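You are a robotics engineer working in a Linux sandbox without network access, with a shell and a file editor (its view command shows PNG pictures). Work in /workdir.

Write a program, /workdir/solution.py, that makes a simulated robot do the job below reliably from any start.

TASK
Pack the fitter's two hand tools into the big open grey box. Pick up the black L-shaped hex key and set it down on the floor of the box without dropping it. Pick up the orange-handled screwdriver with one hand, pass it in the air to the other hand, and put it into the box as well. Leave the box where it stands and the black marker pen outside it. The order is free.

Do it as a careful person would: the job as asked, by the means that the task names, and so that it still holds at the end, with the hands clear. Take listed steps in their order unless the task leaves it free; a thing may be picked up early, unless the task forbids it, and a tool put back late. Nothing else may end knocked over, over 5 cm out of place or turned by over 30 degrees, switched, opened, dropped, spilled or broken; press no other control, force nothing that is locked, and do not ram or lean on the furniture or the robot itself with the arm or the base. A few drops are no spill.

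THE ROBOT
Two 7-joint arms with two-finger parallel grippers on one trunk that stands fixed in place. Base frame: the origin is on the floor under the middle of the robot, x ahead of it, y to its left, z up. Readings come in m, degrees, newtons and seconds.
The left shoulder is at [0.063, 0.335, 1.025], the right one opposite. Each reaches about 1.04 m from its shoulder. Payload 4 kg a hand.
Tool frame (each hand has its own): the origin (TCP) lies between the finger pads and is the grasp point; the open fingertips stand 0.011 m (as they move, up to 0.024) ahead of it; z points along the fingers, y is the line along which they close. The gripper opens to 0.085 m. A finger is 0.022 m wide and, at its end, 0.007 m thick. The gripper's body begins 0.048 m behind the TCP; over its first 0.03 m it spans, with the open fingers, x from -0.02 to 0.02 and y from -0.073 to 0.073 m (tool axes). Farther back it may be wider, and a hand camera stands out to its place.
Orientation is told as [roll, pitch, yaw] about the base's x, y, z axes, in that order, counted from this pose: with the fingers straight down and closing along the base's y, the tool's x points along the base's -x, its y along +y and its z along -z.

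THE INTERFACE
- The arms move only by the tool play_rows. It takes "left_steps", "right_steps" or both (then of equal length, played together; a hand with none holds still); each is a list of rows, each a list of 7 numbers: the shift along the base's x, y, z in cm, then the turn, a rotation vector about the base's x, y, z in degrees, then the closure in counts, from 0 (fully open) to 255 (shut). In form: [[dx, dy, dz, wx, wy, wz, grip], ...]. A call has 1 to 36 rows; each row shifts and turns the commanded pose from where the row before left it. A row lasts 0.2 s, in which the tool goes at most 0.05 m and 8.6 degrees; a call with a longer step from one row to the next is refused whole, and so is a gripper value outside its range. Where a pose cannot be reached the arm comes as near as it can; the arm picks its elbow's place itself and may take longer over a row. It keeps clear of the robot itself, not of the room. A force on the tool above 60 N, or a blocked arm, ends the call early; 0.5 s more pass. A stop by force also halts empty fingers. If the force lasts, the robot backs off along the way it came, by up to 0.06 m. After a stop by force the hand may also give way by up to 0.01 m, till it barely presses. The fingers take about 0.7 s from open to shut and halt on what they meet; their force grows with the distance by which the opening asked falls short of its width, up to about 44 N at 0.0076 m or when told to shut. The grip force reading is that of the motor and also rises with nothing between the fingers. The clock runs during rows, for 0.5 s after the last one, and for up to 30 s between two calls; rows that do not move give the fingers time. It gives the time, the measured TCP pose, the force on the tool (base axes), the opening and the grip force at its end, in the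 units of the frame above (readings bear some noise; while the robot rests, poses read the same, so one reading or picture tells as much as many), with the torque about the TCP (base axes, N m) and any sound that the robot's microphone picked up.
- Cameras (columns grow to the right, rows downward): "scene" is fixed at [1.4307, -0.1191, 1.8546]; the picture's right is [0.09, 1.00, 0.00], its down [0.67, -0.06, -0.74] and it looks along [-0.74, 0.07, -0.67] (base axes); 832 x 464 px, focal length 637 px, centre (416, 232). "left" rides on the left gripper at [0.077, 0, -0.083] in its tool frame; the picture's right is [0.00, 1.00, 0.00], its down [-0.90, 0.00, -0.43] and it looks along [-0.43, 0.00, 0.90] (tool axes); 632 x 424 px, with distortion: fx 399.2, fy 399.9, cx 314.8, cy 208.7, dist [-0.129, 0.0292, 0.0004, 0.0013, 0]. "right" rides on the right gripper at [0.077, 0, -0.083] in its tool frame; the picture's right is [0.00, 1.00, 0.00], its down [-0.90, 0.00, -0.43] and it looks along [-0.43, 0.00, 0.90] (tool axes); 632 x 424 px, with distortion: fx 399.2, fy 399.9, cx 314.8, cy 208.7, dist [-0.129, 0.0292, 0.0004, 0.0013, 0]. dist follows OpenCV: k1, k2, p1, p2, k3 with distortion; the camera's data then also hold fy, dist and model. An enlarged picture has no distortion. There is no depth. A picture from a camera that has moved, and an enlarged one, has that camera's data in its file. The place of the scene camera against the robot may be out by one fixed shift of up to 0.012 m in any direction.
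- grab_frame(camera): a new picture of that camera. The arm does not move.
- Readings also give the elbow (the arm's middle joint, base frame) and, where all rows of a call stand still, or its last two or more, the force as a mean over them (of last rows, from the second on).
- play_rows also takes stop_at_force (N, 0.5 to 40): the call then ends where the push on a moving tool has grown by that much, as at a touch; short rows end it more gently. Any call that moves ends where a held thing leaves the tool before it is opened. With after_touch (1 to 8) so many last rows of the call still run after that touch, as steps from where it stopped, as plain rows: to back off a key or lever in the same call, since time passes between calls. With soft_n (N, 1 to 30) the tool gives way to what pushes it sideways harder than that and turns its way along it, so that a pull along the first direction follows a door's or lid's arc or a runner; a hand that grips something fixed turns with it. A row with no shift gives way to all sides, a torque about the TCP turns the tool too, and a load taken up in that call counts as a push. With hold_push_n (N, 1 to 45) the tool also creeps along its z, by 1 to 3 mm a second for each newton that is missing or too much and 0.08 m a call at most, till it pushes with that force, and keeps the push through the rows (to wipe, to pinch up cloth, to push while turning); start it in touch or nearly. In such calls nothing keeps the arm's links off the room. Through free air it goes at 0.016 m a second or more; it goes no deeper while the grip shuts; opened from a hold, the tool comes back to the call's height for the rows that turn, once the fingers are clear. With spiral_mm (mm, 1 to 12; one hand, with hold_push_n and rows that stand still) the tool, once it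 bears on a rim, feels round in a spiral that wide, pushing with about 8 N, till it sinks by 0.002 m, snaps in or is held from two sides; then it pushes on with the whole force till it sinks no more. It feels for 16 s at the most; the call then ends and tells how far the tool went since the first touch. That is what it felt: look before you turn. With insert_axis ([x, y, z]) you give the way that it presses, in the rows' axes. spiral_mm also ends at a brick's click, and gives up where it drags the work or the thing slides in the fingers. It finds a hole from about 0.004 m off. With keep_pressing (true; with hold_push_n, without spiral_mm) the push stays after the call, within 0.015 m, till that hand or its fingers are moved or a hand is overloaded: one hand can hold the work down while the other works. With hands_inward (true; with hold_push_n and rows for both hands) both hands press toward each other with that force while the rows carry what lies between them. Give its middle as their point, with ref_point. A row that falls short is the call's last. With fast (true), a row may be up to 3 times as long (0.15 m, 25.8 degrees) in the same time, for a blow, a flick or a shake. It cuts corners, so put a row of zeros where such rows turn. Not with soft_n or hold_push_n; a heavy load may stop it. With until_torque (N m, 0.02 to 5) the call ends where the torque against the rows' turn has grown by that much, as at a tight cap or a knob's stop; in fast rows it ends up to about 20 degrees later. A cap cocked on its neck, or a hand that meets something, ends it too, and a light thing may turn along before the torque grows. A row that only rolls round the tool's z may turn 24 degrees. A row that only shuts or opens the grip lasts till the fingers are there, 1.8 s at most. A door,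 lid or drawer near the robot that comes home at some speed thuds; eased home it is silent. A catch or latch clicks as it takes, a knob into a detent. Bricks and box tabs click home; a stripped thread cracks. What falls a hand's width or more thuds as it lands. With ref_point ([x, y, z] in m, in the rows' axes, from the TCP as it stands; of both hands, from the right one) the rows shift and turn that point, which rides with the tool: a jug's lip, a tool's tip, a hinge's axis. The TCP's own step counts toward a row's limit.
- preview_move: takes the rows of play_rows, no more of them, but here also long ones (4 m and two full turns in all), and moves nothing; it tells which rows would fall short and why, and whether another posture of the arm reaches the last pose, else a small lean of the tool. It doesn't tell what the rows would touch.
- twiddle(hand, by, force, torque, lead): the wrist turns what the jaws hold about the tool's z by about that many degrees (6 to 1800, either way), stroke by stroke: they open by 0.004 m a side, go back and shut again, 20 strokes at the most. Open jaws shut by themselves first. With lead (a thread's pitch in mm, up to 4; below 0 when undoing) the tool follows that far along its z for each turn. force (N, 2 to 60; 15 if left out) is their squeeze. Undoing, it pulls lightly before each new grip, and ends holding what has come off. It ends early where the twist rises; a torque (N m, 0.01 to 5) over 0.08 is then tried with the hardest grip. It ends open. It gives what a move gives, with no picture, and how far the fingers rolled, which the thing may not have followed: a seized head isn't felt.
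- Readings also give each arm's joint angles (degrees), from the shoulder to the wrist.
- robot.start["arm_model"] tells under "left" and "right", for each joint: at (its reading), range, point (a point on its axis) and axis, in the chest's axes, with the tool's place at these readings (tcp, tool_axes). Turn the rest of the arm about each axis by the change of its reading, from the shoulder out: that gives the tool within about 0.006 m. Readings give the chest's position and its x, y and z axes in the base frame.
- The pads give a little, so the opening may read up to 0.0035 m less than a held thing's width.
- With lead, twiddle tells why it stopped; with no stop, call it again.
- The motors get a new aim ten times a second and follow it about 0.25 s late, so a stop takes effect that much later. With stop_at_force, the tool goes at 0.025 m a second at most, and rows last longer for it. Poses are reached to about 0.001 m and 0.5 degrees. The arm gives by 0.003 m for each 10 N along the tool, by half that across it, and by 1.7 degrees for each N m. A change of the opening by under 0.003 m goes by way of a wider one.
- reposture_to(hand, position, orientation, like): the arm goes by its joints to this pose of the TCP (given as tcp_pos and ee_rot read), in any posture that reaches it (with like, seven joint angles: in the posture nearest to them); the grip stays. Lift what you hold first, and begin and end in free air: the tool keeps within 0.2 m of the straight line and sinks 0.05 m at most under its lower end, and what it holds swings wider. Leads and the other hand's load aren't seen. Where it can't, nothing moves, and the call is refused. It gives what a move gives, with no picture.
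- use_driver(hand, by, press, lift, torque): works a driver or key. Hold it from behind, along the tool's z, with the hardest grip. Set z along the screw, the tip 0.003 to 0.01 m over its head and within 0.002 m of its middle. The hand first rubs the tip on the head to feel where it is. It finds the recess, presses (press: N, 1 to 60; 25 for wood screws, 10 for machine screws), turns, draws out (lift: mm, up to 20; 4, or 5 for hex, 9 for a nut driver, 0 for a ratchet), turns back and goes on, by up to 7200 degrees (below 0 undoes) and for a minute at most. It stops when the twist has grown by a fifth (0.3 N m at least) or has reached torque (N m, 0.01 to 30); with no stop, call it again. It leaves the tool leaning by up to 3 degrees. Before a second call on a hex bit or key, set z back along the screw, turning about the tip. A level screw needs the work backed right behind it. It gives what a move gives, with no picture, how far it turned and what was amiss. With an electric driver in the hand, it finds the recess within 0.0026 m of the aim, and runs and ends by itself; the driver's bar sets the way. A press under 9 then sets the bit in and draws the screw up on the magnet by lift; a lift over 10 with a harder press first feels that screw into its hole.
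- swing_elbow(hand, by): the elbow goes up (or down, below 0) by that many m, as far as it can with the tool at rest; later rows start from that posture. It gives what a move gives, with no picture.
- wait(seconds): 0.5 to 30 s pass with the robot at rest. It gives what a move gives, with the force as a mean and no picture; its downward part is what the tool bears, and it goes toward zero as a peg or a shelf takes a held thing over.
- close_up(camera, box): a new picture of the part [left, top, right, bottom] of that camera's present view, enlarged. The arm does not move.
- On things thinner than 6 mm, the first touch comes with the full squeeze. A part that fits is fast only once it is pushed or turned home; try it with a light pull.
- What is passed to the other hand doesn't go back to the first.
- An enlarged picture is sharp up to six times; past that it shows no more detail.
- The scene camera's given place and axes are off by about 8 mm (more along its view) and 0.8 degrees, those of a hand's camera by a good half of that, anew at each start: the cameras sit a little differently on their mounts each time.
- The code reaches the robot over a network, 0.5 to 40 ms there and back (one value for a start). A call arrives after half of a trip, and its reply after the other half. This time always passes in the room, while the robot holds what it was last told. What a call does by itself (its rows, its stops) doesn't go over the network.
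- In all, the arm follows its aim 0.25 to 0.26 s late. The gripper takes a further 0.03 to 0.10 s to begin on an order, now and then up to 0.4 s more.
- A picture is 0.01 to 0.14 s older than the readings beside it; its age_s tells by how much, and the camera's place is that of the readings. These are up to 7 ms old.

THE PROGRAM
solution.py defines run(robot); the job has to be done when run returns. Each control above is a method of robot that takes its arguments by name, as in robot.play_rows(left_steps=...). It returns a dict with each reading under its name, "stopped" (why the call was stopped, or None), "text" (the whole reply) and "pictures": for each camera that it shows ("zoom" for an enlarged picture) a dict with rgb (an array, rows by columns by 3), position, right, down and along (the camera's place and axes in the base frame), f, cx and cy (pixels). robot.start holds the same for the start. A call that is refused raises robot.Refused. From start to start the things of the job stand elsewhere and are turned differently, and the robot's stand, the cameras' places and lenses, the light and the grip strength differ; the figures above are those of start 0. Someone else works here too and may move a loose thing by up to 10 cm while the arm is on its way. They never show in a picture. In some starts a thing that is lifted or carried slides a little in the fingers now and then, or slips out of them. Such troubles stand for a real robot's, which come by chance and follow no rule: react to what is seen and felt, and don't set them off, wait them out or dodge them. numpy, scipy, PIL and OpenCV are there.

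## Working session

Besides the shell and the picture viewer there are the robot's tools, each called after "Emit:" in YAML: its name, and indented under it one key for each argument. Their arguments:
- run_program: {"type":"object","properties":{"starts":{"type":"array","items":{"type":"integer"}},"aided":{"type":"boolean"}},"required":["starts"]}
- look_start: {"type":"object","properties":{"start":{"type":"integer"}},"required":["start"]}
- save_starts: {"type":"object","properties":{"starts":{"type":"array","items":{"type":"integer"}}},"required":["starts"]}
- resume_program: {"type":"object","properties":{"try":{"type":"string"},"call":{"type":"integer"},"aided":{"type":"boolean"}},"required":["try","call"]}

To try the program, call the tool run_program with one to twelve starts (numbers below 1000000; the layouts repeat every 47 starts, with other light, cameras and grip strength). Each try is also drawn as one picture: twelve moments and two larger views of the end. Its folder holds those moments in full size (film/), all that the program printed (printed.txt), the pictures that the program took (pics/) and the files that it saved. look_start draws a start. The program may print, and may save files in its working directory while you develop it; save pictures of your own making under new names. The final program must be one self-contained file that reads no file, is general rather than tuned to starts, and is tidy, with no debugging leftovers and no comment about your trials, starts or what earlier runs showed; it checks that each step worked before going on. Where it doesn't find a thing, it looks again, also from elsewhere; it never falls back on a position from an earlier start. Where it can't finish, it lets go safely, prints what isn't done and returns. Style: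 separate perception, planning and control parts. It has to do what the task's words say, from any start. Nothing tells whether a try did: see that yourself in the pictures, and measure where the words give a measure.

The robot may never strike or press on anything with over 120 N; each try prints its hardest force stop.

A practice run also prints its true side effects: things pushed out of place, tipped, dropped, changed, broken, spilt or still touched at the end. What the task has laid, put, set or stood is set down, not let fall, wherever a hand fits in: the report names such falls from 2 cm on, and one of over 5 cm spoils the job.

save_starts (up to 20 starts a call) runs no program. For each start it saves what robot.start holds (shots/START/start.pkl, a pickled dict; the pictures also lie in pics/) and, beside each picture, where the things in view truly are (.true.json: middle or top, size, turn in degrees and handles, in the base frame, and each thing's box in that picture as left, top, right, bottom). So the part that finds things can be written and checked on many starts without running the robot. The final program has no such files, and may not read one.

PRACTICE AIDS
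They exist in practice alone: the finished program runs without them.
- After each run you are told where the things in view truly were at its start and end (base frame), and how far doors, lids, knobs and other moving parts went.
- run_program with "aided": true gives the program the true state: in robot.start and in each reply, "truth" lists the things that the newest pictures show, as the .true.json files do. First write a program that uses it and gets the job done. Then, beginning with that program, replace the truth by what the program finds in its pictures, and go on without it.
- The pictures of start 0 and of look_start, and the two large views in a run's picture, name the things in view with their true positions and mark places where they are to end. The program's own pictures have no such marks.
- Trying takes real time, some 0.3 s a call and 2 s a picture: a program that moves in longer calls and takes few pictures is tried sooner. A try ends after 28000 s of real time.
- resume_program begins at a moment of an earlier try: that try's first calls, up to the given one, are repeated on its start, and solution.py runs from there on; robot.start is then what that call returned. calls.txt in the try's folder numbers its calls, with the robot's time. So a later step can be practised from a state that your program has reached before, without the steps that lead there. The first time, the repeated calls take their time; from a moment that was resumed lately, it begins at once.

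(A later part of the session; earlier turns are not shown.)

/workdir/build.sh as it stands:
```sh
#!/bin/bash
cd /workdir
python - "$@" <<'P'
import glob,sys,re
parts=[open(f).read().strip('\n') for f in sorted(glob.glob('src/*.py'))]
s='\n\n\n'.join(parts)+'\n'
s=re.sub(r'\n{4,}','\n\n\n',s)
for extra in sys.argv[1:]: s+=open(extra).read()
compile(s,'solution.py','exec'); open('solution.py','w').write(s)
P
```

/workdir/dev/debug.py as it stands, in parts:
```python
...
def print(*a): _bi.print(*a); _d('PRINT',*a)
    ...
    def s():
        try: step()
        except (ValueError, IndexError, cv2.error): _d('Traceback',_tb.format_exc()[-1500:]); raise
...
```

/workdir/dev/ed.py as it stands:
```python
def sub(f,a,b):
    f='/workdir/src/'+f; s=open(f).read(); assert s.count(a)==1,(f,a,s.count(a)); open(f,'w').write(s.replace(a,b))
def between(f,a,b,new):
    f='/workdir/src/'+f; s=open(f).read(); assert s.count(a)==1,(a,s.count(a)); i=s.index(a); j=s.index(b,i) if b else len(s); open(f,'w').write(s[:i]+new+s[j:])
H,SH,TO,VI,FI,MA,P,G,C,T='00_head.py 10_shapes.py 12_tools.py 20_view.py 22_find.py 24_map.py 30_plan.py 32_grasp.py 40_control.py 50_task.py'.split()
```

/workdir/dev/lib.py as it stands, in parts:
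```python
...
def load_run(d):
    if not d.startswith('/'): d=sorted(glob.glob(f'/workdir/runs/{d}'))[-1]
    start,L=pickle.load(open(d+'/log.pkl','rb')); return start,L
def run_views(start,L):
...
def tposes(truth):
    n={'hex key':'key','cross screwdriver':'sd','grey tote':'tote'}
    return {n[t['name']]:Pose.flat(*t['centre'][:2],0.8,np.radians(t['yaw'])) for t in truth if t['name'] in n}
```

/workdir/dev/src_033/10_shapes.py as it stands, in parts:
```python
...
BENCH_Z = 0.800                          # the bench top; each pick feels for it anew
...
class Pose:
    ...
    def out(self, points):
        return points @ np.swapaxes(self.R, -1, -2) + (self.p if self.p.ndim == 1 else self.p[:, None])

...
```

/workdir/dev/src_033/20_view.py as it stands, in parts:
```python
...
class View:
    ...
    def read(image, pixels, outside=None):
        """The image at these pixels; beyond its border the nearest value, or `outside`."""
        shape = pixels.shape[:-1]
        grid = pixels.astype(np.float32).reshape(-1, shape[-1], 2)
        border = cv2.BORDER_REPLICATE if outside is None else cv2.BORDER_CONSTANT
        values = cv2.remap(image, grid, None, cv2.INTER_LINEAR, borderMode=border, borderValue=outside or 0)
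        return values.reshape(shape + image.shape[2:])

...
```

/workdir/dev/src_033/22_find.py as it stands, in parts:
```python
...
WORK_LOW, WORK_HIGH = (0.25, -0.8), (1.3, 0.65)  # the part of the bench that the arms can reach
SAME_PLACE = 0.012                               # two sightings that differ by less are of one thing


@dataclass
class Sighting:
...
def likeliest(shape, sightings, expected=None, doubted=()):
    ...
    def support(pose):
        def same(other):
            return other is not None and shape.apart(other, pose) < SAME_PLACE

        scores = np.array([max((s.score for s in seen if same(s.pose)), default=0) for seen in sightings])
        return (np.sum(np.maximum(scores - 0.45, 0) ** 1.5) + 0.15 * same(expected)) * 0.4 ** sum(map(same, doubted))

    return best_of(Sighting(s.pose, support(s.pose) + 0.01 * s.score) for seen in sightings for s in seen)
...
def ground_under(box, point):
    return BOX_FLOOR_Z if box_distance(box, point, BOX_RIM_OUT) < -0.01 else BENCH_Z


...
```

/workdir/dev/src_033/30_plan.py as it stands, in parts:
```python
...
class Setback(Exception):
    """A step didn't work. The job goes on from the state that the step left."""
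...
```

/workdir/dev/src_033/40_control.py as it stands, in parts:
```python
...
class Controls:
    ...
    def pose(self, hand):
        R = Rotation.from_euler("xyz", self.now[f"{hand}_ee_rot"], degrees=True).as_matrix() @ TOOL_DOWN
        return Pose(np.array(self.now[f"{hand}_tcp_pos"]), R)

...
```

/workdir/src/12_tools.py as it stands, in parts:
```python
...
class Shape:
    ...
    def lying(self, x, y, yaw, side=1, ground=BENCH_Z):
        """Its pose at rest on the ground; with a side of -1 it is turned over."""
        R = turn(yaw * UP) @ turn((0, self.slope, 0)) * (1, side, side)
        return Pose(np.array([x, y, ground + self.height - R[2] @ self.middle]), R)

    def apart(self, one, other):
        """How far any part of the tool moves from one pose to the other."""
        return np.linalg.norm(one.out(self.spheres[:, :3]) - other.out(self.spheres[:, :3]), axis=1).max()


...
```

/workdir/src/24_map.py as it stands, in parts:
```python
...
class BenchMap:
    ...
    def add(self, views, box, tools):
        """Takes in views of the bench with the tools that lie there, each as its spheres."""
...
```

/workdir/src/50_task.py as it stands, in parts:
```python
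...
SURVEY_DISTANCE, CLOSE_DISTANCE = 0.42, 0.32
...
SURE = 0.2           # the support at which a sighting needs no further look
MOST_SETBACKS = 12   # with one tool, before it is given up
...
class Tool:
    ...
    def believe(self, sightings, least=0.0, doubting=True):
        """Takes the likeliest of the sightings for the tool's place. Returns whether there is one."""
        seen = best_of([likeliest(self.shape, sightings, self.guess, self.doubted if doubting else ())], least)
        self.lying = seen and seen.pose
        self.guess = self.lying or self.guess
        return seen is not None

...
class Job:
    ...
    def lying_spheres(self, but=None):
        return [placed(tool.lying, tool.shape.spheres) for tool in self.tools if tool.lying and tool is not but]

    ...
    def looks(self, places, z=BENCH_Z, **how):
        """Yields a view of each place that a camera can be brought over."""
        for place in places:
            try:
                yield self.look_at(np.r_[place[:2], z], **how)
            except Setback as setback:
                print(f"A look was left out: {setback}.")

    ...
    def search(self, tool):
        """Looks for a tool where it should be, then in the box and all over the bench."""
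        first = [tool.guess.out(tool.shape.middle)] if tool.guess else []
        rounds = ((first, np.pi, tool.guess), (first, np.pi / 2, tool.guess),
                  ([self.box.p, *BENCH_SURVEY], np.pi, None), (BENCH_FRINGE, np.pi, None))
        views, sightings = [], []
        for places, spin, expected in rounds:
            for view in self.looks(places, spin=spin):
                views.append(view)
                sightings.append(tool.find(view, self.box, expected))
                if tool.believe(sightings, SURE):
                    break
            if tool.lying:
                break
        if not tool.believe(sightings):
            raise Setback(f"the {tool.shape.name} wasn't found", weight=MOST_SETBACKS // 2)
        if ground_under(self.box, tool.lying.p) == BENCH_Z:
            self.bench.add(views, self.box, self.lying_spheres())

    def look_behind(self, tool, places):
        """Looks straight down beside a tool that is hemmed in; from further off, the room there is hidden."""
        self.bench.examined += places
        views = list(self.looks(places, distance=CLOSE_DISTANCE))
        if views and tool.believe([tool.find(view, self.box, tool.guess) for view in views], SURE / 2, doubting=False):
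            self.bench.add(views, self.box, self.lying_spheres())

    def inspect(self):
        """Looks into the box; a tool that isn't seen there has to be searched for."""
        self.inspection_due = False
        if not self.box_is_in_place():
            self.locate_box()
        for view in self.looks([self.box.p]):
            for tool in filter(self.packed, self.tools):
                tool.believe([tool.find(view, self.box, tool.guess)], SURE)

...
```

```bash
cd /workdir; ./build.sh dev/debug.py; sed -n 36,58p src/22_find.py; sed -n 137,157p src/22_find.py; sed -n 259,292p src/22_find.py; cat > dev/t_fp.py <<'E'
exec(open('/workdir/dev/lib.py').read())
import sys
for d in [d for a in sys.argv[1:] for d in sorted(glob.glob('/workdir/runs/'+a))]:
    try: s,L=load_run(d)
    except Exception: continue
    V=run_views(s,L); T=tposes(s['truth'] or []); out={}
    if len(T)<3: continue
    box=T['tote']
    for n,c,v,st,tr in [o for o in V if o[3][:1] in (['survey'],['look_behind'],['search'])][:14]:
        T.update(tposes(tr or []))
        for nm,f,at in (('key',find_key,(.0447,.0155,0)),('sd',find_driver,(0,0,0))):
            for x in f(v,box):
                true=np.linalg.norm((x.pose.out(np.array(at))-T[nm].p)[:2])<.012
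                out.setdefault((nm,true),[]).append(round(float(x.score),2))
    print(d.split('/')[-1],*[f"| {k[0]}{'+' if k[1] else '-'} {sorted(out.get(k,[]))[::-1][:(5 if k[1] else 3)]}" for k in (('key',True),('key',False),('sd',True),('sd',False))],flush=True)
E
(timeout 560 python dev/t_fp.py '033_*' '036_start173' > /tmp/a.txt & timeout 560 python dev/t_fp.py '032_*' '031_*' > /tmp/b.txt; wait); cat /tmp/a.txt /tmp/b.txt
```

```text
def ground_under(box, point):
    return BOX_FLOOR_Z if box_distance(box, point, BOX_RIM_OUT) < -0.01 else BENCH_Z


def onto_ground(view, box, pose, shape):
    """A tool's pose, moved along the line of sight to the height at which it would lie there."""
    middle = pose.out(shape.middle)
    sight = middle - view.pose.p
    return pose.shifted(sight / sight[2] * (ground_under(box, middle) + shape.height - middle[2]))


def laid_flat(box, pose, shape):
    """How a tool would lie if it came straight down from this pose."""
    side = -1 if pose.R[2, 2] < 0 else 1
    return shape.lying(*pose.p[:2], pose.yaw, side, ground_under(box, pose.out(shape.middle)))


def seen_through_opening(view, box, points):
    sight = points - view.pose.p
    return box_distance(box, view.pose.p + sight / sight[..., 2:] * min(BOX_RIM_Z - view.pose.p[2], 0), BOX_RIM_IN) < 0

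def find_key(view, box, expected=None):
    """The sightings of a thin dark L on the bare bench or the box's floor, near the expected pose if any."""
    grid = search_grid(expected and expected.p, 0.002, 0.22)
    points = grid.points(BENCH_Z + KEY_RADIUS)
    pixels = view.project(points)
    grey, seen = view.read(view.grey, pixels) + 8, view.sees(pixels)
    ground = cv2.dilate(view.read(bare_bench(view, box).astype(np.uint8), pixels, 0), disc(13)) > 0
    ground |= (box_distance(box, points, BOX_FLOOR) < 0) & seen_through_opening(view, box, points)
    thin = np.minimum(1 - grey / cv2.morphologyEx(grey, cv2.MORPH_CLOSE, disc(7)), 0.4) * (seen & ground)
    busy = np.minimum(1 - grey / cv2.dilate(grey, np.ones((15, 15))), 0.4)
    fits = [fit_key(view, expected)] if expected else []
    for side in (1, -1):
        stations = KEY_STATIONS[..., :2] * (1, side)
        pattern = [(thin, stations[:, 0]), (-0.2 * busy, stations[:, 3:].reshape(-1, 2))]
        for x, y, yaw in best_placements(grid, thin > 0.08, pattern, 4):
            fits.append(fit_key(view, onto_ground(view, box, KEY.lying(x, y, yaw, side), KEY)))
    return [fit for fit in fits if fit.score > 0.55]


# ---------------------------------------------------------------- the screwdriver

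def shows_parts(view, pose, orange, dark):
    """From 0 to 1, how well the least clear of shaft, neck, grip and cap shows; a hidden one half counts."""
    eye = unit(pose.into(view.pose.p) * (0, 1, 1))
    around = rotate(turn(np.outer((-0.9, -0.5, 0.5, 0.9), (1, 0, 0))), eye)
    across = np.outer(np.linspace(-0.008, 0.008, 17), np.cross((1, 0, 0), eye))
    pixels = view.project(pose.out(np.outer(np.linspace(0.02, 0.06, 5), (1, 0, 0))[:, None] + across))
    stripe = np.clip(np.ptp(np.log(view.read(view.grey, pixels) + 15), axis=1) / 0.15 - 1, 0, 1)
    marks = [np.where(view.sees(pixels).all(axis=1), stripe, 0.38).mean()]
    for places, colour in (((-0.018, -0.009), orange), ((-0.04, -0.056, -0.072), dark), ((-0.09, -0.093), orange)):
        points = np.concatenate([(x, 0, 0) + np.interp(x, *DRIVER_PROFILE.T) * around for x in places])
        pixels = view.project(pose.out(points))
        marks.append(np.where(view.sees(pixels), view.read(colour, pixels), 0.38).mean())
    return min(1, 2 * min(marks))


def find_driver(view, box, expected=None):
    """The sightings of a handle with two orange ends and a black grip, near the expected pose if any."""
    grid = search_grid(expected and expected.p, 0.003, 0.25)
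    pixels = view.project(grid.points(BENCH_Z + DRIVER.height))
    orange = orange_map(view) * view.open
    dark = np.clip(2.5 - 2.5 * view.grey / np.percentile(view.grey[view.open > 0], 80), 0, 1) * (1 - orange) * view.open
    flat_orange, flat_dark = (view.read(colour.astype(np.float32), pixels, 0) for colour in (orange, dark))
    neck = list(product((-0.008, 0, 0.008), (-0.007, 0.007)))
    cap = [(x, side * y) for x, y in ((-0.079, 0.012), (-0.083, 0.010), (-0.085, 0.004)) for side in (1, -1)]
    grip = list(product((-0.02, -0.042, -0.066), (-0.007, 0.007)))
    pattern = [(flat_orange, np.array(neck + cap)), (flat_dark - flat_orange, np.array(grip))]
    starts = [onto_ground(view, box, DRIVER.lying(x, y, yaw).shifted(0.012 * heading(yaw)), DRIVER)
              for x, y, yaw in best_placements(grid, flat_orange > 0.5, pattern, 4)]
    fits = [fit_lying_driver(view, start) for start in starts + [expected] * bool(expected)]
    for fit in fits:
        fit.score *= shows_parts(view, fit.pose, orange, dark.astype(np.float32))
    return [fit for fit in fits if fit.score > 0.55]


033_start157 | key+ [1.0, 0.95, 0.93, 0.75, 0.59] | key- [0.6] | sd+ [0.88, 0.85, 0.85, 0.84, 0.83] | sd- [0.61, 0.61, 0.59]
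033_start161 | key+ [1.0, 1.0, 0.89, 0.65, 0.65] | key- [0.6, 0.6, 0.6] | sd+ [0.87, 0.87, 0.87, 0.87, 0.7] | sd- []
033_start162 | key+ [1.0, 1.0, 0.99, 0.99, 0.97] | key- [0.6, 0.6, 0.58] | sd+ [0.89, 0.89, 0.87, 0.87, 0.86] | sd- []
033_start163 | key+ [0.9, 0.84, 0.6, 0.57] | key- [0.66, 0.58] | sd+ [0.87, 0.86, 0.86, 0.86, 0.86] | sd- []
033_start164 | key+ [0.99, 0.95, 0.93, 0.57] | key- [0.7, 0.6, 0.58] | sd+ [0.93, 0.87, 0.87, 0.87, 0.87] | sd- []
033_start165 | key+ [1.0, 1.0, 1.0, 1.0, 0.99] | key- [0.6, 0.6, 0.6] | sd+ [0.88, 0.87, 0.83, 0.83] | sd- []
033_start166 | key+ [1.0, 1.0, 1.0, 1.0, 0.8] | key- [0.6, 0.59, 0.59] | sd+ [0.88, 0.84, 0.84, 0.82, 0.82] | sd- []
033_start167 | key+ [1.0, 1.0, 1.0, 1.0, 1.0] | key- [0.6, 0.6, 0.6] | sd+ [0.87, 0.87, 0.87, 0.86, 0.84] | sd- []
036_start173 | key+ [1.0, 0.89, 0.82, 0.72, 0.6] | key- [0.69, 0.62, 0.6] | sd+ [0.87, 0.87, 0.86, 0.86, 0.86] | sd- []
032_start149 | key+ [1.0, 1.0, 1.0, 0.99, 0.76] | key- [0.6, 0.6, 0.6] | sd+ [0.88, 0.88, 0.86, 0.86, 0.85] | sd- []
032_start152 | key+ [1.0, 1.0, 1.0, 1.0, 1.0] | key- [0.6, 0.6, 0.6] | sd+ [0.74, 0.74, 0.71, 0.71, 0.7] | sd- []
032_start155 | key+ [0.84, 0.84, 0.6] | key- [0.6] | sd+ [0.88, 0.85, 0.84, 0.84, 0.84] | sd- [0.65, 0.65, 0.62]
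032_start156 | key+ [0.98, 0.97, 0.94, 0.82, 0.77] | key- [0.6, 0.6, 0.6] | sd+ [0.86, 0.86, 0.86, 0.82, 0.82] | sd- []
032_start158 | key+ [1.0, 1.0, 0.9, 0.6, 0.59] | key- [0.6, 0.59, 0.59] | sd+ [0.87, 0.87, 0.85, 0.85, 0.84] | sd- []
032_start159 | key+ [1.0, 1.0, 1.0, 1.0, 1.0] | key- [0.6, 0.6, 0.6] | sd+ [0.88, 0.88, 0.85, 0.85, 0.81] | sd- []
032_start160 | key+ [1.0, 1.0, 1.0, 1.0, 0.6] | key- [0.64, 0.6, 0.6] | sd+ [0.87, 0.87, 0.86, 0.86, 0.86] | sd- []
032_start168 | key+ [1.0, 1.0, 1.0, 1.0, 0.6] | key- [0.6, 0.6, 0.6] | sd+ [0.87, 0.87, 0.86, 0.83, 0.83] | sd- []
031_start142 | key+ [0.93, 0.92, 0.82, 0.68, 0.61] | key- [0.68, 0.55] | sd+ [0.88, 0.87, 0.85, 0.85, 0.67] | sd- []
031_start144 | key+ [1.0, 1.0, 1.0, 1.0, 1.0] | key- [0.66, 0.6, 0.6] | sd+ [0.88, 0.88, 0.85, 0.85, 0.72] | sd- [0.65, 0.65, 0.64]
031_start146 | key+ [1.0, 1.0, 1.0, 1.0, 1.0] | key- [0.6, 0.6, 0.6] | sd+ [0.88, 0.88, 0.87, 0.87, 0.85] | sd- []
031_start147 | key+ [1.0, 1.0, 1.0, 1.0, 1.0] | key- [0.6, 0.6, 0.6] | sd+ [0.86, 0.86, 0.86, 0.86, 0.82] | sd- []
031_start150 | key+ [1.0, 1.0, 1.0, 0.99, 0.99] | key- [0.68, 0.6, 0.6] | sd+ [0.86, 0.86, 0.84, 0.84, 0.84] | sd- []
031_start152 | key+ [1.0, 1.0, 1.0, 1.0, 1.0] | key- [0.6, 0.6, 0.6] | sd+ [0.85, 0.85, 0.71, 0.71, 0.71] | sd- []
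031_start153 | key+ [0.96, 0.95, 0.94, 0.94, 0.59] | key- [0.69, 0.62, 0.59] | sd+ [0.89, 0.88, 0.88, 0.84, 0.84] | sd- []
031_start154 | key+ [1.0, 1.0, 1.0, 1.0, 0.98] | key- [0.6, 0.6, 0.6] | sd+ [0.88, 0.88, 0.84, 0.84, 0.83] | sd- []
```

```bash
cd /workdir; sed -n 1,12p src/22_find.py; cat > /tmp/e4.py <<'E'
exec(open('/workdir/dev/ed.py').read())
sub(FI,'''of one thing
''','''of one thing
CLEAR = 0.78                                     # a score that only the real thing gets
''')
sub(FI,'''        return (np.sum(np.maximum(scores - 0.45, 0) ** 1.5) + 0.15 * same(expected)) * 0.4 ** sum(map(same, doubted))
''','''        doubts = 0 if scores.max() > CLEAR else sum(map(same, doubted))
        return (np.sum(np.maximum(scores - 0.45, 0) ** 1.5) + 0.15 * same(expected)) * 0.4 ** doubts
''')
between(T,'''            if tool.lying:
                break
''','    def inspect(self):','''            if tool.lying:
                break
        if tool.lying and ground_under(self.box, tool.lying.p) == BENCH_Z:
            self.bench.add(views, self.box, self.lying_spheres())
        if not tool.believe(sightings):
            raise Setback(f"the {tool.shape.name} wasn't found", weight=MOST_SETBACKS // 2)

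    def look_behind(self, tool, places):
        """Looks straight down beside a tool that is hemmed in; from further off, the room there is hidden."""
        self.bench.examined += places
        was, views = tool.lying, list(self.looks(places, distance=CLOSE_DISTANCE))
        seen = tool.believe([tool.find(view, self.box, was) for view in views], 1.5 * SURE, doubting=False)
        if not seen or tool.shape.apart(tool.lying, was) > SAME_PLACE:
            tool.doubted.append(was)
            raise Setback(f"the {tool.shape.name} isn't where it was")
        self.bench.add(views, self.box, self.lying_spheres())

''')
E
python /tmp/e4.py; ./build.sh dev/debug.py; sed -n '/def search/,/def inspect/p' src/50_task.py
```

```text
# ---------------------------------------------------------------- finding things

WORK_LOW, WORK_HIGH = (0.25, -0.8), (1.3, 0.65)  # the part of the bench that the arms can reach
SAME_PLACE = 0.012                               # two sightings that differ by less are of one thing


@dataclass
class Sighting:
    pose: Pose
    score: float


    def search(self, tool):
        """Looks for a tool where it should be, then in the box and all over the bench."""
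        first = [tool.guess.out(tool.shape.middle)] if tool.guess else []
        rounds = ((first, np.pi, tool.guess), (first, np.pi / 2, tool.guess),
                  ([self.box.p, *BENCH_SURVEY], np.pi, None), (BENCH_FRINGE, np.pi, None))
        views, sightings = [], []
        for places, spin, expected in rounds:
            for view in self.looks(places, spin=spin):
                views.append(view)
                sightings.append(tool.find(view, self.box, expected))
                if tool.believe(sightings, SURE):
                    break
            if tool.lying:
                break
        if tool.lying and ground_under(self.box, tool.lying.p) == BENCH_Z:
            self.bench.add(views, self.box, self.lying_spheres())
        if not tool.believe(sightings):
            raise Setback(f"the {tool.shape.name} wasn't found", weight=MOST_SETBACKS // 2)

    def look_behind(self, tool, places):
        """Looks straight down beside a tool that is hemmed in; from further off, the room there is hidden."""
        self.bench.examined += places
        was, views = tool.lying, list(self.looks(places, distance=CLOSE_DISTANCE))
        seen = tool.believe([tool.find(view, self.box, was) for view in views], 1.5 * SURE, doubting=False)
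        if not seen or tool.shape.apart(tool.lying, was) > SAME_PLACE:
            tool.doubted.append(was)
            raise Setback(f"the {tool.shape.name} isn't where it was")
        self.bench.add(views, self.box, self.lying_spheres())

    def inspect(self):
```

Emit:
run_program:
  starts: [220,267,165,157,122,314]
  aided: true

```text
start 220: the program ran to its end; ended at 258 s after 103 calls; force stops 0; side effects: none; picture: runs/038_start220/film.png
truly, at the start (base frame, m): hex key middle [0.566, -0.289, 0.802], turned 154.0 degrees; grey tote middle [0.8, 0.188, 0.89], turned 0.0 degrees; cross screwdriver middle [0.751, -0.284, 0.815], turned 87.0 degrees
truly, at the end (base frame, m): hex key middle [0.812, 0.176, 0.806], turned 180.0 degrees; grey tote middle [0.8, 0.188, 0.89], turned 0.0 degrees; cross screwdriver middle [0.759, 0.228, 0.816], turned 27.0 degrees
truly, parts that move: orange charge button slides from 0 (shut) to 3 (open) mm: -0 at the start, -0 to -0 on the way, -0 at the end; red charger probe slides from 0 (shut) to 13 (open) mm: 0 at the start, 0 to 0 on the way, 0 at the end; amber charger hood turns from 0 (shut) to 80 (open) degrees: -0 at the start, -0 to -0 on the way, -0 at the end; black charge dial turns from 0 (shut) to 90 (open) degrees: 0 at the start, 0 to 0 on the way, 0 at the end; tester contact pin slides from 0 (shut) to 4 (open) mm: -0 at the start, -0 to -0 on the way, -0 at the end; red tester probe slides from 0 (shut) to 13 (open) mm: 0 at the start, 0 to 0 on the way, 0 at the end; charger contact pin slides from 0 (shut) to 4 (open) mm: -0 at the start, -0 to -0 on the way, -0 at the end; green test button slides from 0 (shut) to 3 (open) mm: -0 at the start, -0 to -0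 on the way, -0 at the end
The hex key is packed.
The screwdriver is packed.

start 267: the program ran to its end; ended at 242 s after 97 calls; force stops 0; side effects: none; picture: runs/038_start267/film.png
truly, at the start (base frame, m): hex key middle [0.566, -0.289, 0.802], turned 154.0 degrees; grey tote middle [0.8, 0.188, 0.89], turned 0.0 degrees; cross screwdriver middle [0.751, -0.284, 0.815], turned 87.0 degrees
truly, at the end (base frame, m): hex key middle [0.809, 0.174, 0.806], turned 165.0 degrees; grey tote middle [0.8, 0.188, 0.89], turned 0.0 degrees; cross screwdriver middle [0.73, 0.213, 0.816], turned 41.0 degrees
truly, parts that move: orange charge button slides from 0 (shut) to 3 (open) mm: -0 at the start, -0 to -0 on the way, -0 at the end; red charger probe slides from 0 (shut) to 13 (open) mm: 0 at the start, 0 to 0 on the way, 0 at the end; amber charger hood turns from 0 (shut) to 80 (open) degrees: -0 at the start, -0 to -0 on the way, -0 at the end; black charge dial turns from 0 (shut) to 90 (open) degrees: 0 at the start, 0 to 0 on the way, 0 at the end; tester contact pin slides from 0 (shut) to 4 (open) mm: -0 at the start, -0 to -0 on the way, -0 at the end; red tester probe slides from 0 (shut) to 13 (open) mm: 0 at the start, 0 to 0 on the way, 0 at the end; charger contact pin slides from 0 (shut) to 4 (open) mm: -0 at the start, -0 to -0 on the way, -0 at the end; green test button slides from 0 (shut) to 3 (open) mm: -0 at the start, -0 to -0 on the way, -0 at the end
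Setback: the right hand didn't get to pinch the screwdriver.
The hex key is packed.
The screwdriver is packed.

start 165: the program ran to its end; ended at 229 s after 97 calls; force stops 0; side effects: none; picture: runs/038_start165/film.png
truly, at the start (base frame, m): hex key middle [0.571, -0.299, 0.802], turned -81.0 degrees; grey tote middle [0.692, 0.15, 0.89], turned 0.0 degrees; cross screwdriver middle [0.653, -0.04, 0.815], turned -177.0 degrees
truly, at the end (base frame, m): hex key middle [0.63, 0.122, 0.806], turned -135.0 degrees; grey tote middle [0.692, 0.15, 0.89], turned 0.0 degrees; cross screwdriver middle [0.739, 0.155, 0.817], turned 46.0 degrees
truly, parts that move: amber charger hood turns from 0 (shut) to 80 (open) degrees: -0 at the start, -0 to -0 on the way, -0 at the end; red charger probe slides from 0 (shut) to 13 (open) mm: 0 at the start, 0 to 0 on the way, 0 at the end; orange charge button slides from 0 (shut) to 3 (open) mm: -0 at the start, -0 to -0 on the way, -0 at the end; black charge dial turns from 0 (shut) to 90 (open) degrees: 0 at the start, 0 to 0 on the way, 0 at the end; tester contact pin slides from 0 (shut) to 4 (open) mm: -0 at the start, -0 to -0 on the way, -0 at the end; red tester probe slides from 0 (shut) to 13 (open) mm: 0 at the start, 0 to 0 on the way, 0 at the end; green test button slides from 0 (shut) to 3 (open) mm: -0 at the start, -0 to -0 on the way, -0 at the end; charger contact pin slides from 0 (shut) to 4 (open) mm: -0 at the start, -0 to -0 on the way, -0 at the end
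The hex key is packed.
The screwdriver is packed.

start 157: the program ran to its end; ended at 181 s after 75 calls; force stops 0; side effects: none; picture: runs/038_start157/film.png
truly, at the start (base frame, m): hex key middle [0.696, -0.261, 0.802], turned 68.0 degrees; grey tote middle [0.766, 0.085, 0.89], turned 90.0 degrees; cross screwdriver middle [0.498, -0.308, 0.815], turned -83.0 degrees
truly, at the end (base frame, m): hex key middle [0.811, 0.046, 0.806], turned 120.0 degrees; grey tote middle [0.766, 0.085, 0.89], turned 90.0 degrees; cross screwdriver middle [0.736, 0.076, 0.817], turned -100.0 degrees
truly, parts that move: red tester probe slides from 0 (shut) to 13 (open) mm: 0 at the start, 0 to 0 on the way, 0 at the end; amber charger hood turns from 0 (shut) to 80 (open) degrees: -0 at the start, -0 to -0 on the way, -0 at the end; red charger probe slides from 0 (shut) to 13 (open) mm: 0 at the start, 0 to 0 on the way, 0 at the end; tester contact pin slides from 0 (shut) to 4 (open) mm: -0 at the start, -0 to -0 on the way, -0 at the end; orange charge button slides from 0 (shut) to 3 (open) mm: -0 at the start, -0 to -0 on the way, -0 at the end; black charge dial turns from 0 (shut) to 90 (open) degrees: 0 at the start, 0 to 0 on the way, 0 at the end; charger contact pin slides from 0 (shut) to 4 (open) mm: -0 at the start, -0 to -0 on the way, -0 at the end; green test button slides from 0 (shut) to 3 (open) mm: -0 at the start, -0 to -0 on the way, -0 at the end
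The hex key is packed.
The screwdriver is packed.

start 122: the program ran to its end; ended at 187 s after 80 calls; force stops 0; side effects: none; picture: runs/038_start122/film.png
truly, at the start (base frame, m): hex key middle [0.755, -0.12, 0.802], turned -102.0 degrees; grey tote middle [0.716, 0.219, 0.89], turned 9.0 degrees; cross screwdriver middle [0.633, -0.256, 0.815], turned 18.0 degrees
truly, at the end (base frame, m): hex key middle [0.663, 0.248, 0.806], turned -60.0 degrees; grey tote middle [0.716, 0.219, 0.89], turned 9.0 degrees; cross screwdriver middle [0.761, 0.228, 0.816], turned 71.0 degrees
truly, parts that move: amber charger hood turns from 0 (shut) to 80 (open) degrees: -0 at the start, -0 to -0 on the way, -0 at the end; red tester probe slides from 0 (shut) to 13 (open) mm: 0 at the start, 0 to 0 on the way, 0 at the end; orange charge button slides from 0 (shut) to 3 (open) mm: -0 at the start, -0 to -0 on the way, -0 at the end; red charger probe slides from 0 (shut) to 13 (open) mm: 0 at the start, 0 to 0 on the way, 0 at the end; black charge dial turns from 0 (shut) to 90 (open) degrees: 0 at the start, 0 to 0 on the way, 0 at the end; tester contact pin slides from 0 (shut) to 4 (open) mm: -0 at the start, -0 to -0 on the way, -0 at the end; green test button slides from 0 (shut) to 3 (open) mm: -0 at the start, -0 to -0 on the way, -0 at the end; charger contact pin slides from 0 (shut) to 4 (open) mm: -0 at the start, -0 to -0 on the way, -0 at the end
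The hex key is packed.
The screwdriver is packed.

start 314: the program ran to its end; ended at 294 s after 126 calls; force stops 0; side effects: none; picture: runs/038_start314/film.png
truly, at the start (base frame, m): hex key middle [0.566, -0.289, 0.802], turned 154.0 degrees; grey tote middle [0.8, 0.188, 0.89], turned 0.0 degrees; cross screwdriver middle [0.751, -0.284, 0.815], turned 87.0 degrees
truly, at the end (base frame, m): hex key middle [0.81, 0.173, 0.806], turned 165.0 degrees; grey tote middle [0.8, 0.188, 0.89], turned 0.0 degrees; cross screwdriver middle [0.784, 0.246, 0.816], turned 10.0 degrees
truly, parts that move: amber charger hood turns from 0 (shut) to 80 (open) degrees: -0 at the start, -0 to -0 on the way, -0 at the end; red charger probe slides from 0 (shut) to 13 (open) mm: 0 at the start, 0 to 0 on the way, 0 at the end; orange charge button slides from 0 (shut) to 3 (open) mm: -0 at the start, -0 to -0 on the way, -0 at the end; red tester probe slides from 0 (shut) to 13 (open) mm: 0 at the start, 0 to 0 on the way, 0 at the end; black charge dial turns from 0 (shut) to 90 (open) degrees: 0 at the start, 0 to 0 on the way, 0 at the end; green test button slides from 0 (shut) to 3 (open) mm: -0 at the start, -0 to -0 on the way, -0 at the end; tester contact pin slides from 0 (shut) to 4 (open) mm: -0 at the start, -0 to -0 on the way, -0 at the end; charger contact pin slides from 0 (shut) to 4 (open) mm: -0 at the start, -0 to -0 on the way, -0 at the end
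A look was left out: the right arm didn't get where it was sent.
Setback: the screwdriver isn't between the fingers.
The hex key is packed.
The screwdriver is packed.
```

```bash
cd /workdir; python dev/sum.py '038_*'; sed -n '/> slide screw/,/> pick screw/p' runs/038_start267/dbg.txt | grep -v "RSS\|grab_frame" | cut -c1-165 | head -24; echo; grep -B42 -A1 "A look was left" runs/038_start314/dbg.txt | grep -v "RSS\|grab_frame" | cut -c1-165
```

```text
038_start122: look_behind K; [r2.53/l24/0.013]; pick K; still 0.42/0.7; put r c0.36 l24; [r0.00/l0/-0.016]; pick S; still 0.91/0.6; held 0.89/7.5/-1.3; put l c0.81 l10
038_start157: [r5.03/l24/0.027]; pick K; still 0.59/2.7; box 0.95 0.4; put r c0.32 l24; [r0.00/l0/-0.016]; pick S; still 0.87/0.9; held 0.77/4.7/-1.5; box 0.90 0.9; put l c0.98 l10; box 0.94 0.2
038_start165: [r0.34/l12/0.036]; pick K; still 0.66/0.8; box 0.95 0.1; put r c0.21 l12; look_behind S; slide S; search S; [r0.40/l14/-0.016]; pick S; still 0.88/0.6; held 0.84/1.8/0.4; box 0.90 0.4; put l c0.50 l10; box 0.86 0.5
038_start220: [l0.70/l24/0.036]; pick K; still 0.65/2.1; box 0.90 0.2; put l c0.17 l24; look_behind S; slide S; search S; [r0.12/l8/-0.016]; pick S; still 0.90/2.6; held 0.88/8.0/1.0; box 0.87 0.2; put l c1.25 l0; box 0.88 0.2
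038_start267: [l0.70/l24/0.036]; pick K; still 0.63/0.9; box 0.72 0.7; put l c0.17 l24; look_behind S; slide S; !right hand didn't get to pinch the screwdriver.; [r4.18/l23/-0.069]; pick S; still 0.88/0.2; held 0.83/2.1/-0.2; box 0.78 0.5; put l c1.00 l12; box 0.78 0.4
038_start314: !A look was left out: the right arm didn't get where it was sent.; [l0.70/l24/0.036]; pick K; still 0.61/0.6; box 0.96 0.2; put l c0.17 l24; look_behind S; slide S; search S; [r0.36/l14/-0.016]; pick S; still 0.00/10.5; !screwdriver isn't between the fingers.; [r0.01/l0/-0.016]; pick S; still 0.84/1.1; held 0.76/2.1/-0.5; box 0.91 0.2; put l c1.08 l16; box 0.93 0.2
 > slide screwdriver
   #50 t136.3 play r n17 f p[ 0.6723 -0.3724  0.9143] gap 0.0849 F[0.0, -0.5, -0.1] q[  0  32  18 105 -73  28 -15] 
   SEEN screwdriver [0.61] S([ 0.7506 -0.284   0.8121] yaw 85.9 z1 sc 0.22) err mm [-0.4  0.  -2.9] true yaw 87.0 tilt 0
   #52 t138.7 play r n1 f p[ 0.6725 -0.3725  0.914 ] gap 0.0413 F[0.4, 0.7, 0.8] q[  0  32  18 105 -73  28 -15] 
   #53 t139.8 play r n3 f p[ 0.6719 -0.3734  0.915 ] gap 0.0413 F[0.1, 0.0, -0.6] q[  0  32  18 104 -73  28 -15] 
   #54 t144.0 play r n7 f5 p[ 0.7266 -0.3586  0.8431] gap 0.0413 F[-0.6, 0.0, 0.1] q[  0  44  15  97 -82  24  -9] 
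   #55 t147.1 play r n13 f3 p[ 0.73   -0.3569  0.8347] gap 0.0413 F[0.2, -0.3, 0.7] q[ -1  45  14  97 -85  24  -6] stopped in row 13 (right hand): TOUCH;
   #56 t148.2 play r n1 f p[ 0.73   -0.3569  0.8346] gap 0.0003 F[-0.4, -0.3, 0.4] q[ -1  45  14  97 -85  24  -6] 
   #57 t149.3 play r n1 f p[ 0.7299 -0.3569  0.8346] gap 0.0409 F[0.0, -0.2, -0.2] q[ -1  45  14  97 -85  24  -6] 
   #58 t151.4 play r n8 f p[ 0.6727 -0.3724  0.9142] gap 0.0409 F[0.0, -0.4, 0.9] q[  0  32  18 105 -73  28 -15] 
   #59 t152.5 play r n1 f p[ 0.6719 -0.373   0.9142] gap 0.0852 F[0.2, -0.3, -0.4] q[  0  32  18 105 -73  28 -15] 
   SEEN screwdriver [0.88] S([ 0.7285 -0.228   0.8121] yaw 86.3 z1 sc 0.29) err mm [-0.5 -1.  -2.9] true yaw 87.0 tilt 0
 PRINT Setback: the right hand didn't get to pinch the screwdriver.
 > best_pick screwdriver
 < best_pick A(right c4.18 [ 0.718  -0.2999  0.8322] lean 23 q[ -5  36   0  84 -19  42 106]) (-0.069, 0, 0) 0.8s 
 > pick screwdriver

 > locate_box 
   < find_box S([0.7896 0.182  0.8   ] yaw 179.5 z1 sc 0.99) 4.2s err mm [-10.4  -6.    0. ] true yaw 0.0 tilt 0
   #2 t6.6 play r n16 f p[ 0.4194 -0.5006  1.1198] gap 0.0851 F[-0.3, 1.0, 0.7] q[ 10  14  47  81 -10  90 126] 
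   #3 t13.0 play l n29 f p[0.7197 0.1892 1.2556] gap 0.0852 F[-0.1, -0.1, -0.6] q[ 24  34  27  31 -14  85  -8] 
   cal left 2 [ 0.0018  0.0041  0.0006 -0.0019  0.0019  0.0012]
   < find_box S([0.8022 0.1865 0.8   ] yaw 180.0 z1 sc 1.00) 1.3s err mm [ 2.2 -1.5  0. ] true yaw 0.0 tilt 0
 > survey 
   #5 t17.9 play l n12 f p[0.4845 0.1007 1.1127] gap 0.0852 F[-0.2, -0.9, -0.1] q[ 59   8  25  92  13  60 -39] 
   cal left 3 [ 0.0017  0.0041  0.0006 -0.0019  0.0021  0.0014]
   #7 t22.2 play l n16 f p[0.4208 0.5007 1.119 ] gap 0.0852 F[0.2, -0.4, 0.3] q[ 9 14 45 81 -9 90 36] 
   #8 t26.3 play r n17 f p[ 0.4465 -0.0995  1.1116] gap 0.0851 F[-0.3, -0.8, -0.3] q[113  20  96  97 -12  61 -18] 
   #9 t27.7 swin r n0 f p[ 0.4469 -0.1     1.1119] gap 0.0851 F[-0.3, 0.1, 0.4] q[111  11  83  97   2  60 -31] 
   #10 t28.7 play r n2 f p[ 0.4488 -0.1002  1.0984] gap 0.0851 F[-0.4, 0.2, 0.2] q[105  13  79  97  -1  60 -28] 
   #11 t29.8 play r n3 f p[ 0.4463 -0.1007  1.1122] gap 0.0851 F[-0.1, -0.1, -0.5] q[111  10  82  97   3  60 -32] 
   #12 t31.0 play r n3 f p[ 0.4498 -0.1016  1.0923] gap 0.0851 F[0.1, -0.3, 0.2] q[102  14  77  97  -2  60 -27] 
   #13 t32.0 play r n2 f p[ 0.4501 -0.1025  1.0784] gap 0.0851 F[0.1, 1.2, -0.3] q[ 98  16  74  97  -5  61 -25] 
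   #14 t33.1 play r n3 f p[ 0.4468 -0.1006  1.1116] gap 0.0851 F[-0.4, 0.2, -0.4] q[111  11  82  97   3  60 -32] 
   #15 t34.4 play r n3 f p[ 0.4491 -0.1012  1.0923] gap 0.0851 F[0.0, -0.5, -0.3] q[102  14  77  97  -2  60 -27] 
   #16 t35.4 play r n2 f p[ 0.4512 -0.1023  1.078 ] gap 0.0851 F[-0.2, -0.4, -0.5] q[ 97  16  74  96  -5  61 -24] 
   #17 t36.5 play r n3 f p[ 0.4463 -0.1005  1.1124] gap 0.0851 F[-0.6, 0.2, 0.8] q[110  10  81  97   4  60 -33] 
   PRINT A look was left out: the right arm didn't get where it was sent.
   #18 t38.6 play r n7 f p[ 0.4812 -0.2504  1.0845] gap 0.0851 F[-0.4, 0.1, 0.6] q[ 84   4  79 102  -6  58  -5] 
```

```bash
cd /workdir; rm -rf dev/src_038; cp -r src dev/src_038; ./build.sh; awk 'length>120' solution.py; python -m pyflakes solution.py 2>&1 | head; wc -l solution.py
```

```text
python3.13: No module named pyflakes
2081 solution.py
```

Emit:
run_program:
  starts: [35,36,37,38,39,40]

```text
start 35: the program ran to its end; ended at 192 s after 78 calls; force stops 0; side effects: none; picture: runs/039_start35/film.png
truly, at the start (base frame, m): hex key middle [0.629, -0.432, 0.802], turned 172.0 degrees; grey tote middle [0.665, 0.135, 0.89], turned 94.0 degrees; cross screwdriver middle [0.499, -0.211, 0.815], turned -102.0 degrees
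truly, at the end (base frame, m): hex key middle [0.659, 0.082, 0.806], turned -135.0 degrees; grey tote middle [0.665, 0.135, 0.89], turned 94.0 degrees; cross screwdriver middle [0.665, 0.208, 0.817], turned 49.0 degrees; red tester probe middle [0.772, -0.52, 0.856], slid to 0.0 (shut 0.0, open 0.013); tester contact pin middle [0.772, -0.412, 0.854], slid to -0.0 (shut 0.0, open 0.004)
truly, parts that move: red tester probe slides from 0 (shut) to 13 (open) mm: 0 at the start, 0 to 0 on the way, 0 at the end; amber charger hood turns from 0 (shut) to 80 (open) degrees: -0 at the start, -0 to -0 on the way, -0 at the end; red charger probe slides from 0 (shut) to 13 (open) mm: 0 at the start, 0 to 0 on the way, 0 at the end; orange charge button slides from 0 (shut) to 3 (open) mm: -0 at the start, -0 to -0 on the way, -0 at the end; tester contact pin slides from 0 (shut) to 4 (open) mm: -0 at the start, -0 to -0 on the way, -0 at the end; black charge dial turns from 0 (shut) to 90 (open) degrees: 0 at the start, 0 to 0 on the way, 0 at the end; green test button slides from 0 (shut) to 3 (open) mm: -0 at the start, -0 to -0 on the way, -0 at the end; charger contact pin slides from 0 (shut) to 4 (open) mm: -0 at the start, -0 to -0 on the way, -0 at the end
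The hex key is packed.
The screwdriver is packed.

start 36: the program ran to its end; ended at 196 s after 81 calls; force stops 0; side effects: none; picture: runs/039_start36/film.png
truly, at the start (base frame, m): hex key middle [0.595, -0.096, 0.802], turned 111.0 degrees; grey tote middle [0.82, 0.205, 0.89], turned -166.0 degrees; cross screwdriver middle [0.554, -0.261, 0.815], turned -3.0 degrees
truly, at the end (base frame, m): hex key middle [0.774, 0.202, 0.806], turned 179.0 degrees; grey tote middle [0.82, 0.205, 0.89], turned -166.0 degrees; cross screwdriver middle [0.843, 0.149, 0.816], turned 12.0 degrees
truly, parts that move: amber charger hood turns from 0 (shut) to 80 (open) degrees: -0 at the start, -0 to -0 on the way, -0 at the end; red charger probe slides from 0 (shut) to 13 (open) mm: 0 at the start, 0 to 0 on the way, 0 at the end; orange charge button slides from 0 (shut) to 3 (open) mm: -0 at the start, -0 to -0 on the way, -0 at the end; black charge dial turns from 0 (shut) to 90 (open) degrees: 0 at the start, 0 to 0 on the way, 0 at the end; tester contact pin slides from 0 (shut) to 4 (open) mm: -0 at the start, -0 to -0 on the way, -0 at the end; red tester probe slides from 0 (shut) to 13 (open) mm: 0 at the start, 0 to 0 on the way, 0 at the end; green test button slides from 0 (shut) to 3 (open) mm: -0 at the start, -0 to -0 on the way, -0 at the end; charger contact pin slides from 0 (shut) to 4 (open) mm: -0 at the start, -0 to -0 on the way, -0 at the end
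The hex key is packed.
The screwdriver is packed.

start 37: the program ran to its end; ended at 230 s after 93 calls; force stops 0; side effects: none; picture: runs/039_start37/film.png
truly, at the start (base frame, m): hex key middle [0.679, -0.14, 0.802], turned -93.0 degrees; grey tote middle [0.701, 0.251, 0.89], turned -92.0 degrees; cross screwdriver middle [0.629, -0.309, 0.815], turned -171.0 degrees
truly, at the end (base frame, m): hex key middle [0.7, 0.265, 0.806], turned -45.0 degrees; grey tote middle [0.701, 0.251, 0.89], turned -92.0 degrees; cross screwdriver middle [0.636, 0.236, 0.817], turned 110.0 degrees; red tester probe middle [0.772, -0.47, 0.856], slid to 0.0 (shut 0.0, open 0.013)
truly, parts that move: red tester probe slides from 0 (shut) to 13 (open) mm: 0 at the start, 0 to 0 on the way, 0 at the end; amber charger hood turns from 0 (shut) to 80 (open) degrees: -0 at the start, -0 to -0 on the way, -0 at the end; red charger probe slides from 0 (shut) to 13 (open) mm: 0 at the start, 0 to 0 on the way, 0 at the end; orange charge button slides from 0 (shut) to 3 (open) mm: -0 at the start, -0 to -0 on the way, -0 at the end; green test button slides from 0 (shut) to 3 (open) mm: -0 at the start, -0 to -0 on the way, -0 at the end; black charge dial turns from 0 (shut) to 90 (open) degrees: 0 at the start, 0 to 0 on the way, 0 at the end; tester contact pin slides from 0 (shut) to 4 (open) mm: -0 at the start, -0 to -0 on the way, -0 at the end; charger contact pin slides from 0 (shut) to 4 (open) mm: -0 at the start, -0 to -0 on the way, -0 at the end
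Setback: the right hand met something on its way to the screwdriver.
Setback: the screwdriver isn't where it was.
The hex key is packed.
The screwdriver is packed.

start 38: the program ran to its end; ended at 203 s after 80 calls; force stops 0; side effects: none; picture: runs/039_start38/film.png
truly, at the start (base frame, m): hex key middle [0.725, -0.036, 0.802], turned 85.0 degrees; grey tote middle [0.699, 0.24, 0.89], turned 179.0 degrees; cross screwdriver middle [0.609, -0.127, 0.815], turned -104.0 degrees
truly, at the end (base frame, m): hex key middle [0.708, 0.227, 0.806], turned 166.0 degrees; grey tote middle [0.699, 0.24, 0.89], turned 179.0 degrees; cross screwdriver middle [0.686, 0.3, 0.817], turned 21.0 degrees; red tester probe middle [0.722, -0.52, 0.856], slid to 0.0 (shut 0.0, open 0.013)
truly, parts that move: red tester probe slides from 0 (shut) to 13 (open) mm: 0 at the start, 0 to 0 on the way, 0 at the end; amber charger hood turns from 0 (shut) to 80 (open) degrees: -0 at the start, -0 to -0 on the way, -0 at the end; red charger probe slides from 0 (shut) to 13 (open) mm: 0 at the start, 0 to 0 on the way, 0 at the end; orange charge button slides from 0 (shut) to 3 (open) mm: -0 at the start, -0 to -0 on the way, -0 at the end; black charge dial turns from 0 (shut) to 90 (open) degrees: 0 at the start, 0 to 0 on the way, 0 at the end; tester contact pin slides from 0 (shut) to 4 (open) mm: -0 at the start, -0 to -0 on the way, -0 at the end; green test button slides from 0 (shut) to 3 (open) mm: -0 at the start, -0 to -0 on the way, -0 at the end; charger contact pin slides from 0 (shut) to 4 (open) mm: -0 at the start, -0 to -0 on the way, -0 at the end
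The hex key is packed.
The screwdriver is packed.

start 39: the program ran to its end; ended at 218 s after 91 calls; force stops 0; side effects: none; picture: runs/039_start39/film.png
truly, at the start (base frame, m): hex key middle [0.529, -0.118, 0.802], turned -17.0 degrees; grey tote middle [0.75, 0.21, 0.89], turned 0.0 degrees; cross screwdriver middle [0.645, -0.287, 0.815], turned -37.0 degrees
truly, at the end (base frame, m): hex key middle [0.679, 0.226, 0.806], turned -60.0 degrees; grey tote middle [0.75, 0.21, 0.89], turned 0.0 degrees; cross screwdriver middle [0.772, 0.208, 0.816], turned -48.0 degrees; red tester probe middle [0.772, -0.52, 0.856], slid to 0.0 (shut 0.0, open 0.013)
truly, parts that move: red tester probe slides from 0 (shut) to 13 (open) mm: 0 at the start, 0 to 0 on the way, 0 at the end; amber charger hood turns from 0 (shut) to 80 (open) degrees: -0 at the start, -0 to -0 on the way, -0 at the end; red charger probe slides from 0 (shut) to 13 (open) mm: 0 at the start, 0 to 0 on the way, 0 at the end; orange charge button slides from 0 (shut) to 3 (open) mm: -0 at the start, -0 to -0 on the way, -0 at the end; black charge dial turns from 0 (shut) to 90 (open) degrees: 0 at the start, 0 to 0 on the way, 0 at the end; tester contact pin slides from 0 (shut) to 4 (open) mm: -0 at the start, -0 to -0 on the way, -0 at the end; green test button slides from 0 (shut) to 3 (open) mm: -0 at the start, -0 to -0 on the way, -0 at the end; charger contact pin slides from 0 (shut) to 4 (open) mm: -0 at the start, -0 to -0 on the way, -0 at the end
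Setback: the right hand met something on its way to the screwdriver.
The hex key is packed.
The screwdriver is packed.

start 40: the program ran to its end; ended at 226 s after 92 calls; force stops 0; side effects: none; picture: runs/039_start40/film.png
truly, at the start (base frame, m): hex key middle [0.727, -0.189, 0.802], turned -11.0 degrees; grey tote middle [0.767, 0.107, 0.89], turned 34.0 degrees; cross screwdriver middle [0.601, -0.339, 0.815], turned 150.0 degrees
truly, at the end (base frame, m): hex key middle [0.761, 0.116, 0.806], turned 0.0 degrees; grey tote middle [0.767, 0.107, 0.89], turned 34.0 degrees; cross screwdriver middle [0.792, 0.038, 0.816], turned 12.0 degrees
truly, parts that move: amber charger hood turns from 0 (shut) to 80 (open) degrees: -0 at the start, -0 to -0 on the way, -0 at the end; orange charge button slides from 0 (shut) to 3 (open) mm: -0 at the start, -0 to -0 on the way, -0 at the end; red charger probe slides from 0 (shut) to 13 (open) mm: 0 at the start, 0 to 0 on the way, 0 at the end; black charge dial turns from 0 (shut) to 90 (open) degrees: 0 at the start, 0 to 0 on the way, 0 at the end; tester contact pin slides from 0 (shut) to 4 (open) mm: -0 at the start, -0 to -0 on the way, -0 at the end; red tester probe slides from 0 (shut) to 13 (open) mm: 0 at the start, 0 to 0 on the way, 0 at the end; green test button slides from 0 (shut) to 3 (open) mm: -0 at the start, -0 to -0 on the way, -0 at the end; charger contact pin slides from 0 (shut) to 4 (open) mm: -0 at the start, -0 to -0 on the way, -0 at the end
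Setback: the hex key isn't between the fingers.
The hex key is packed.
The screwdriver is packed.
```

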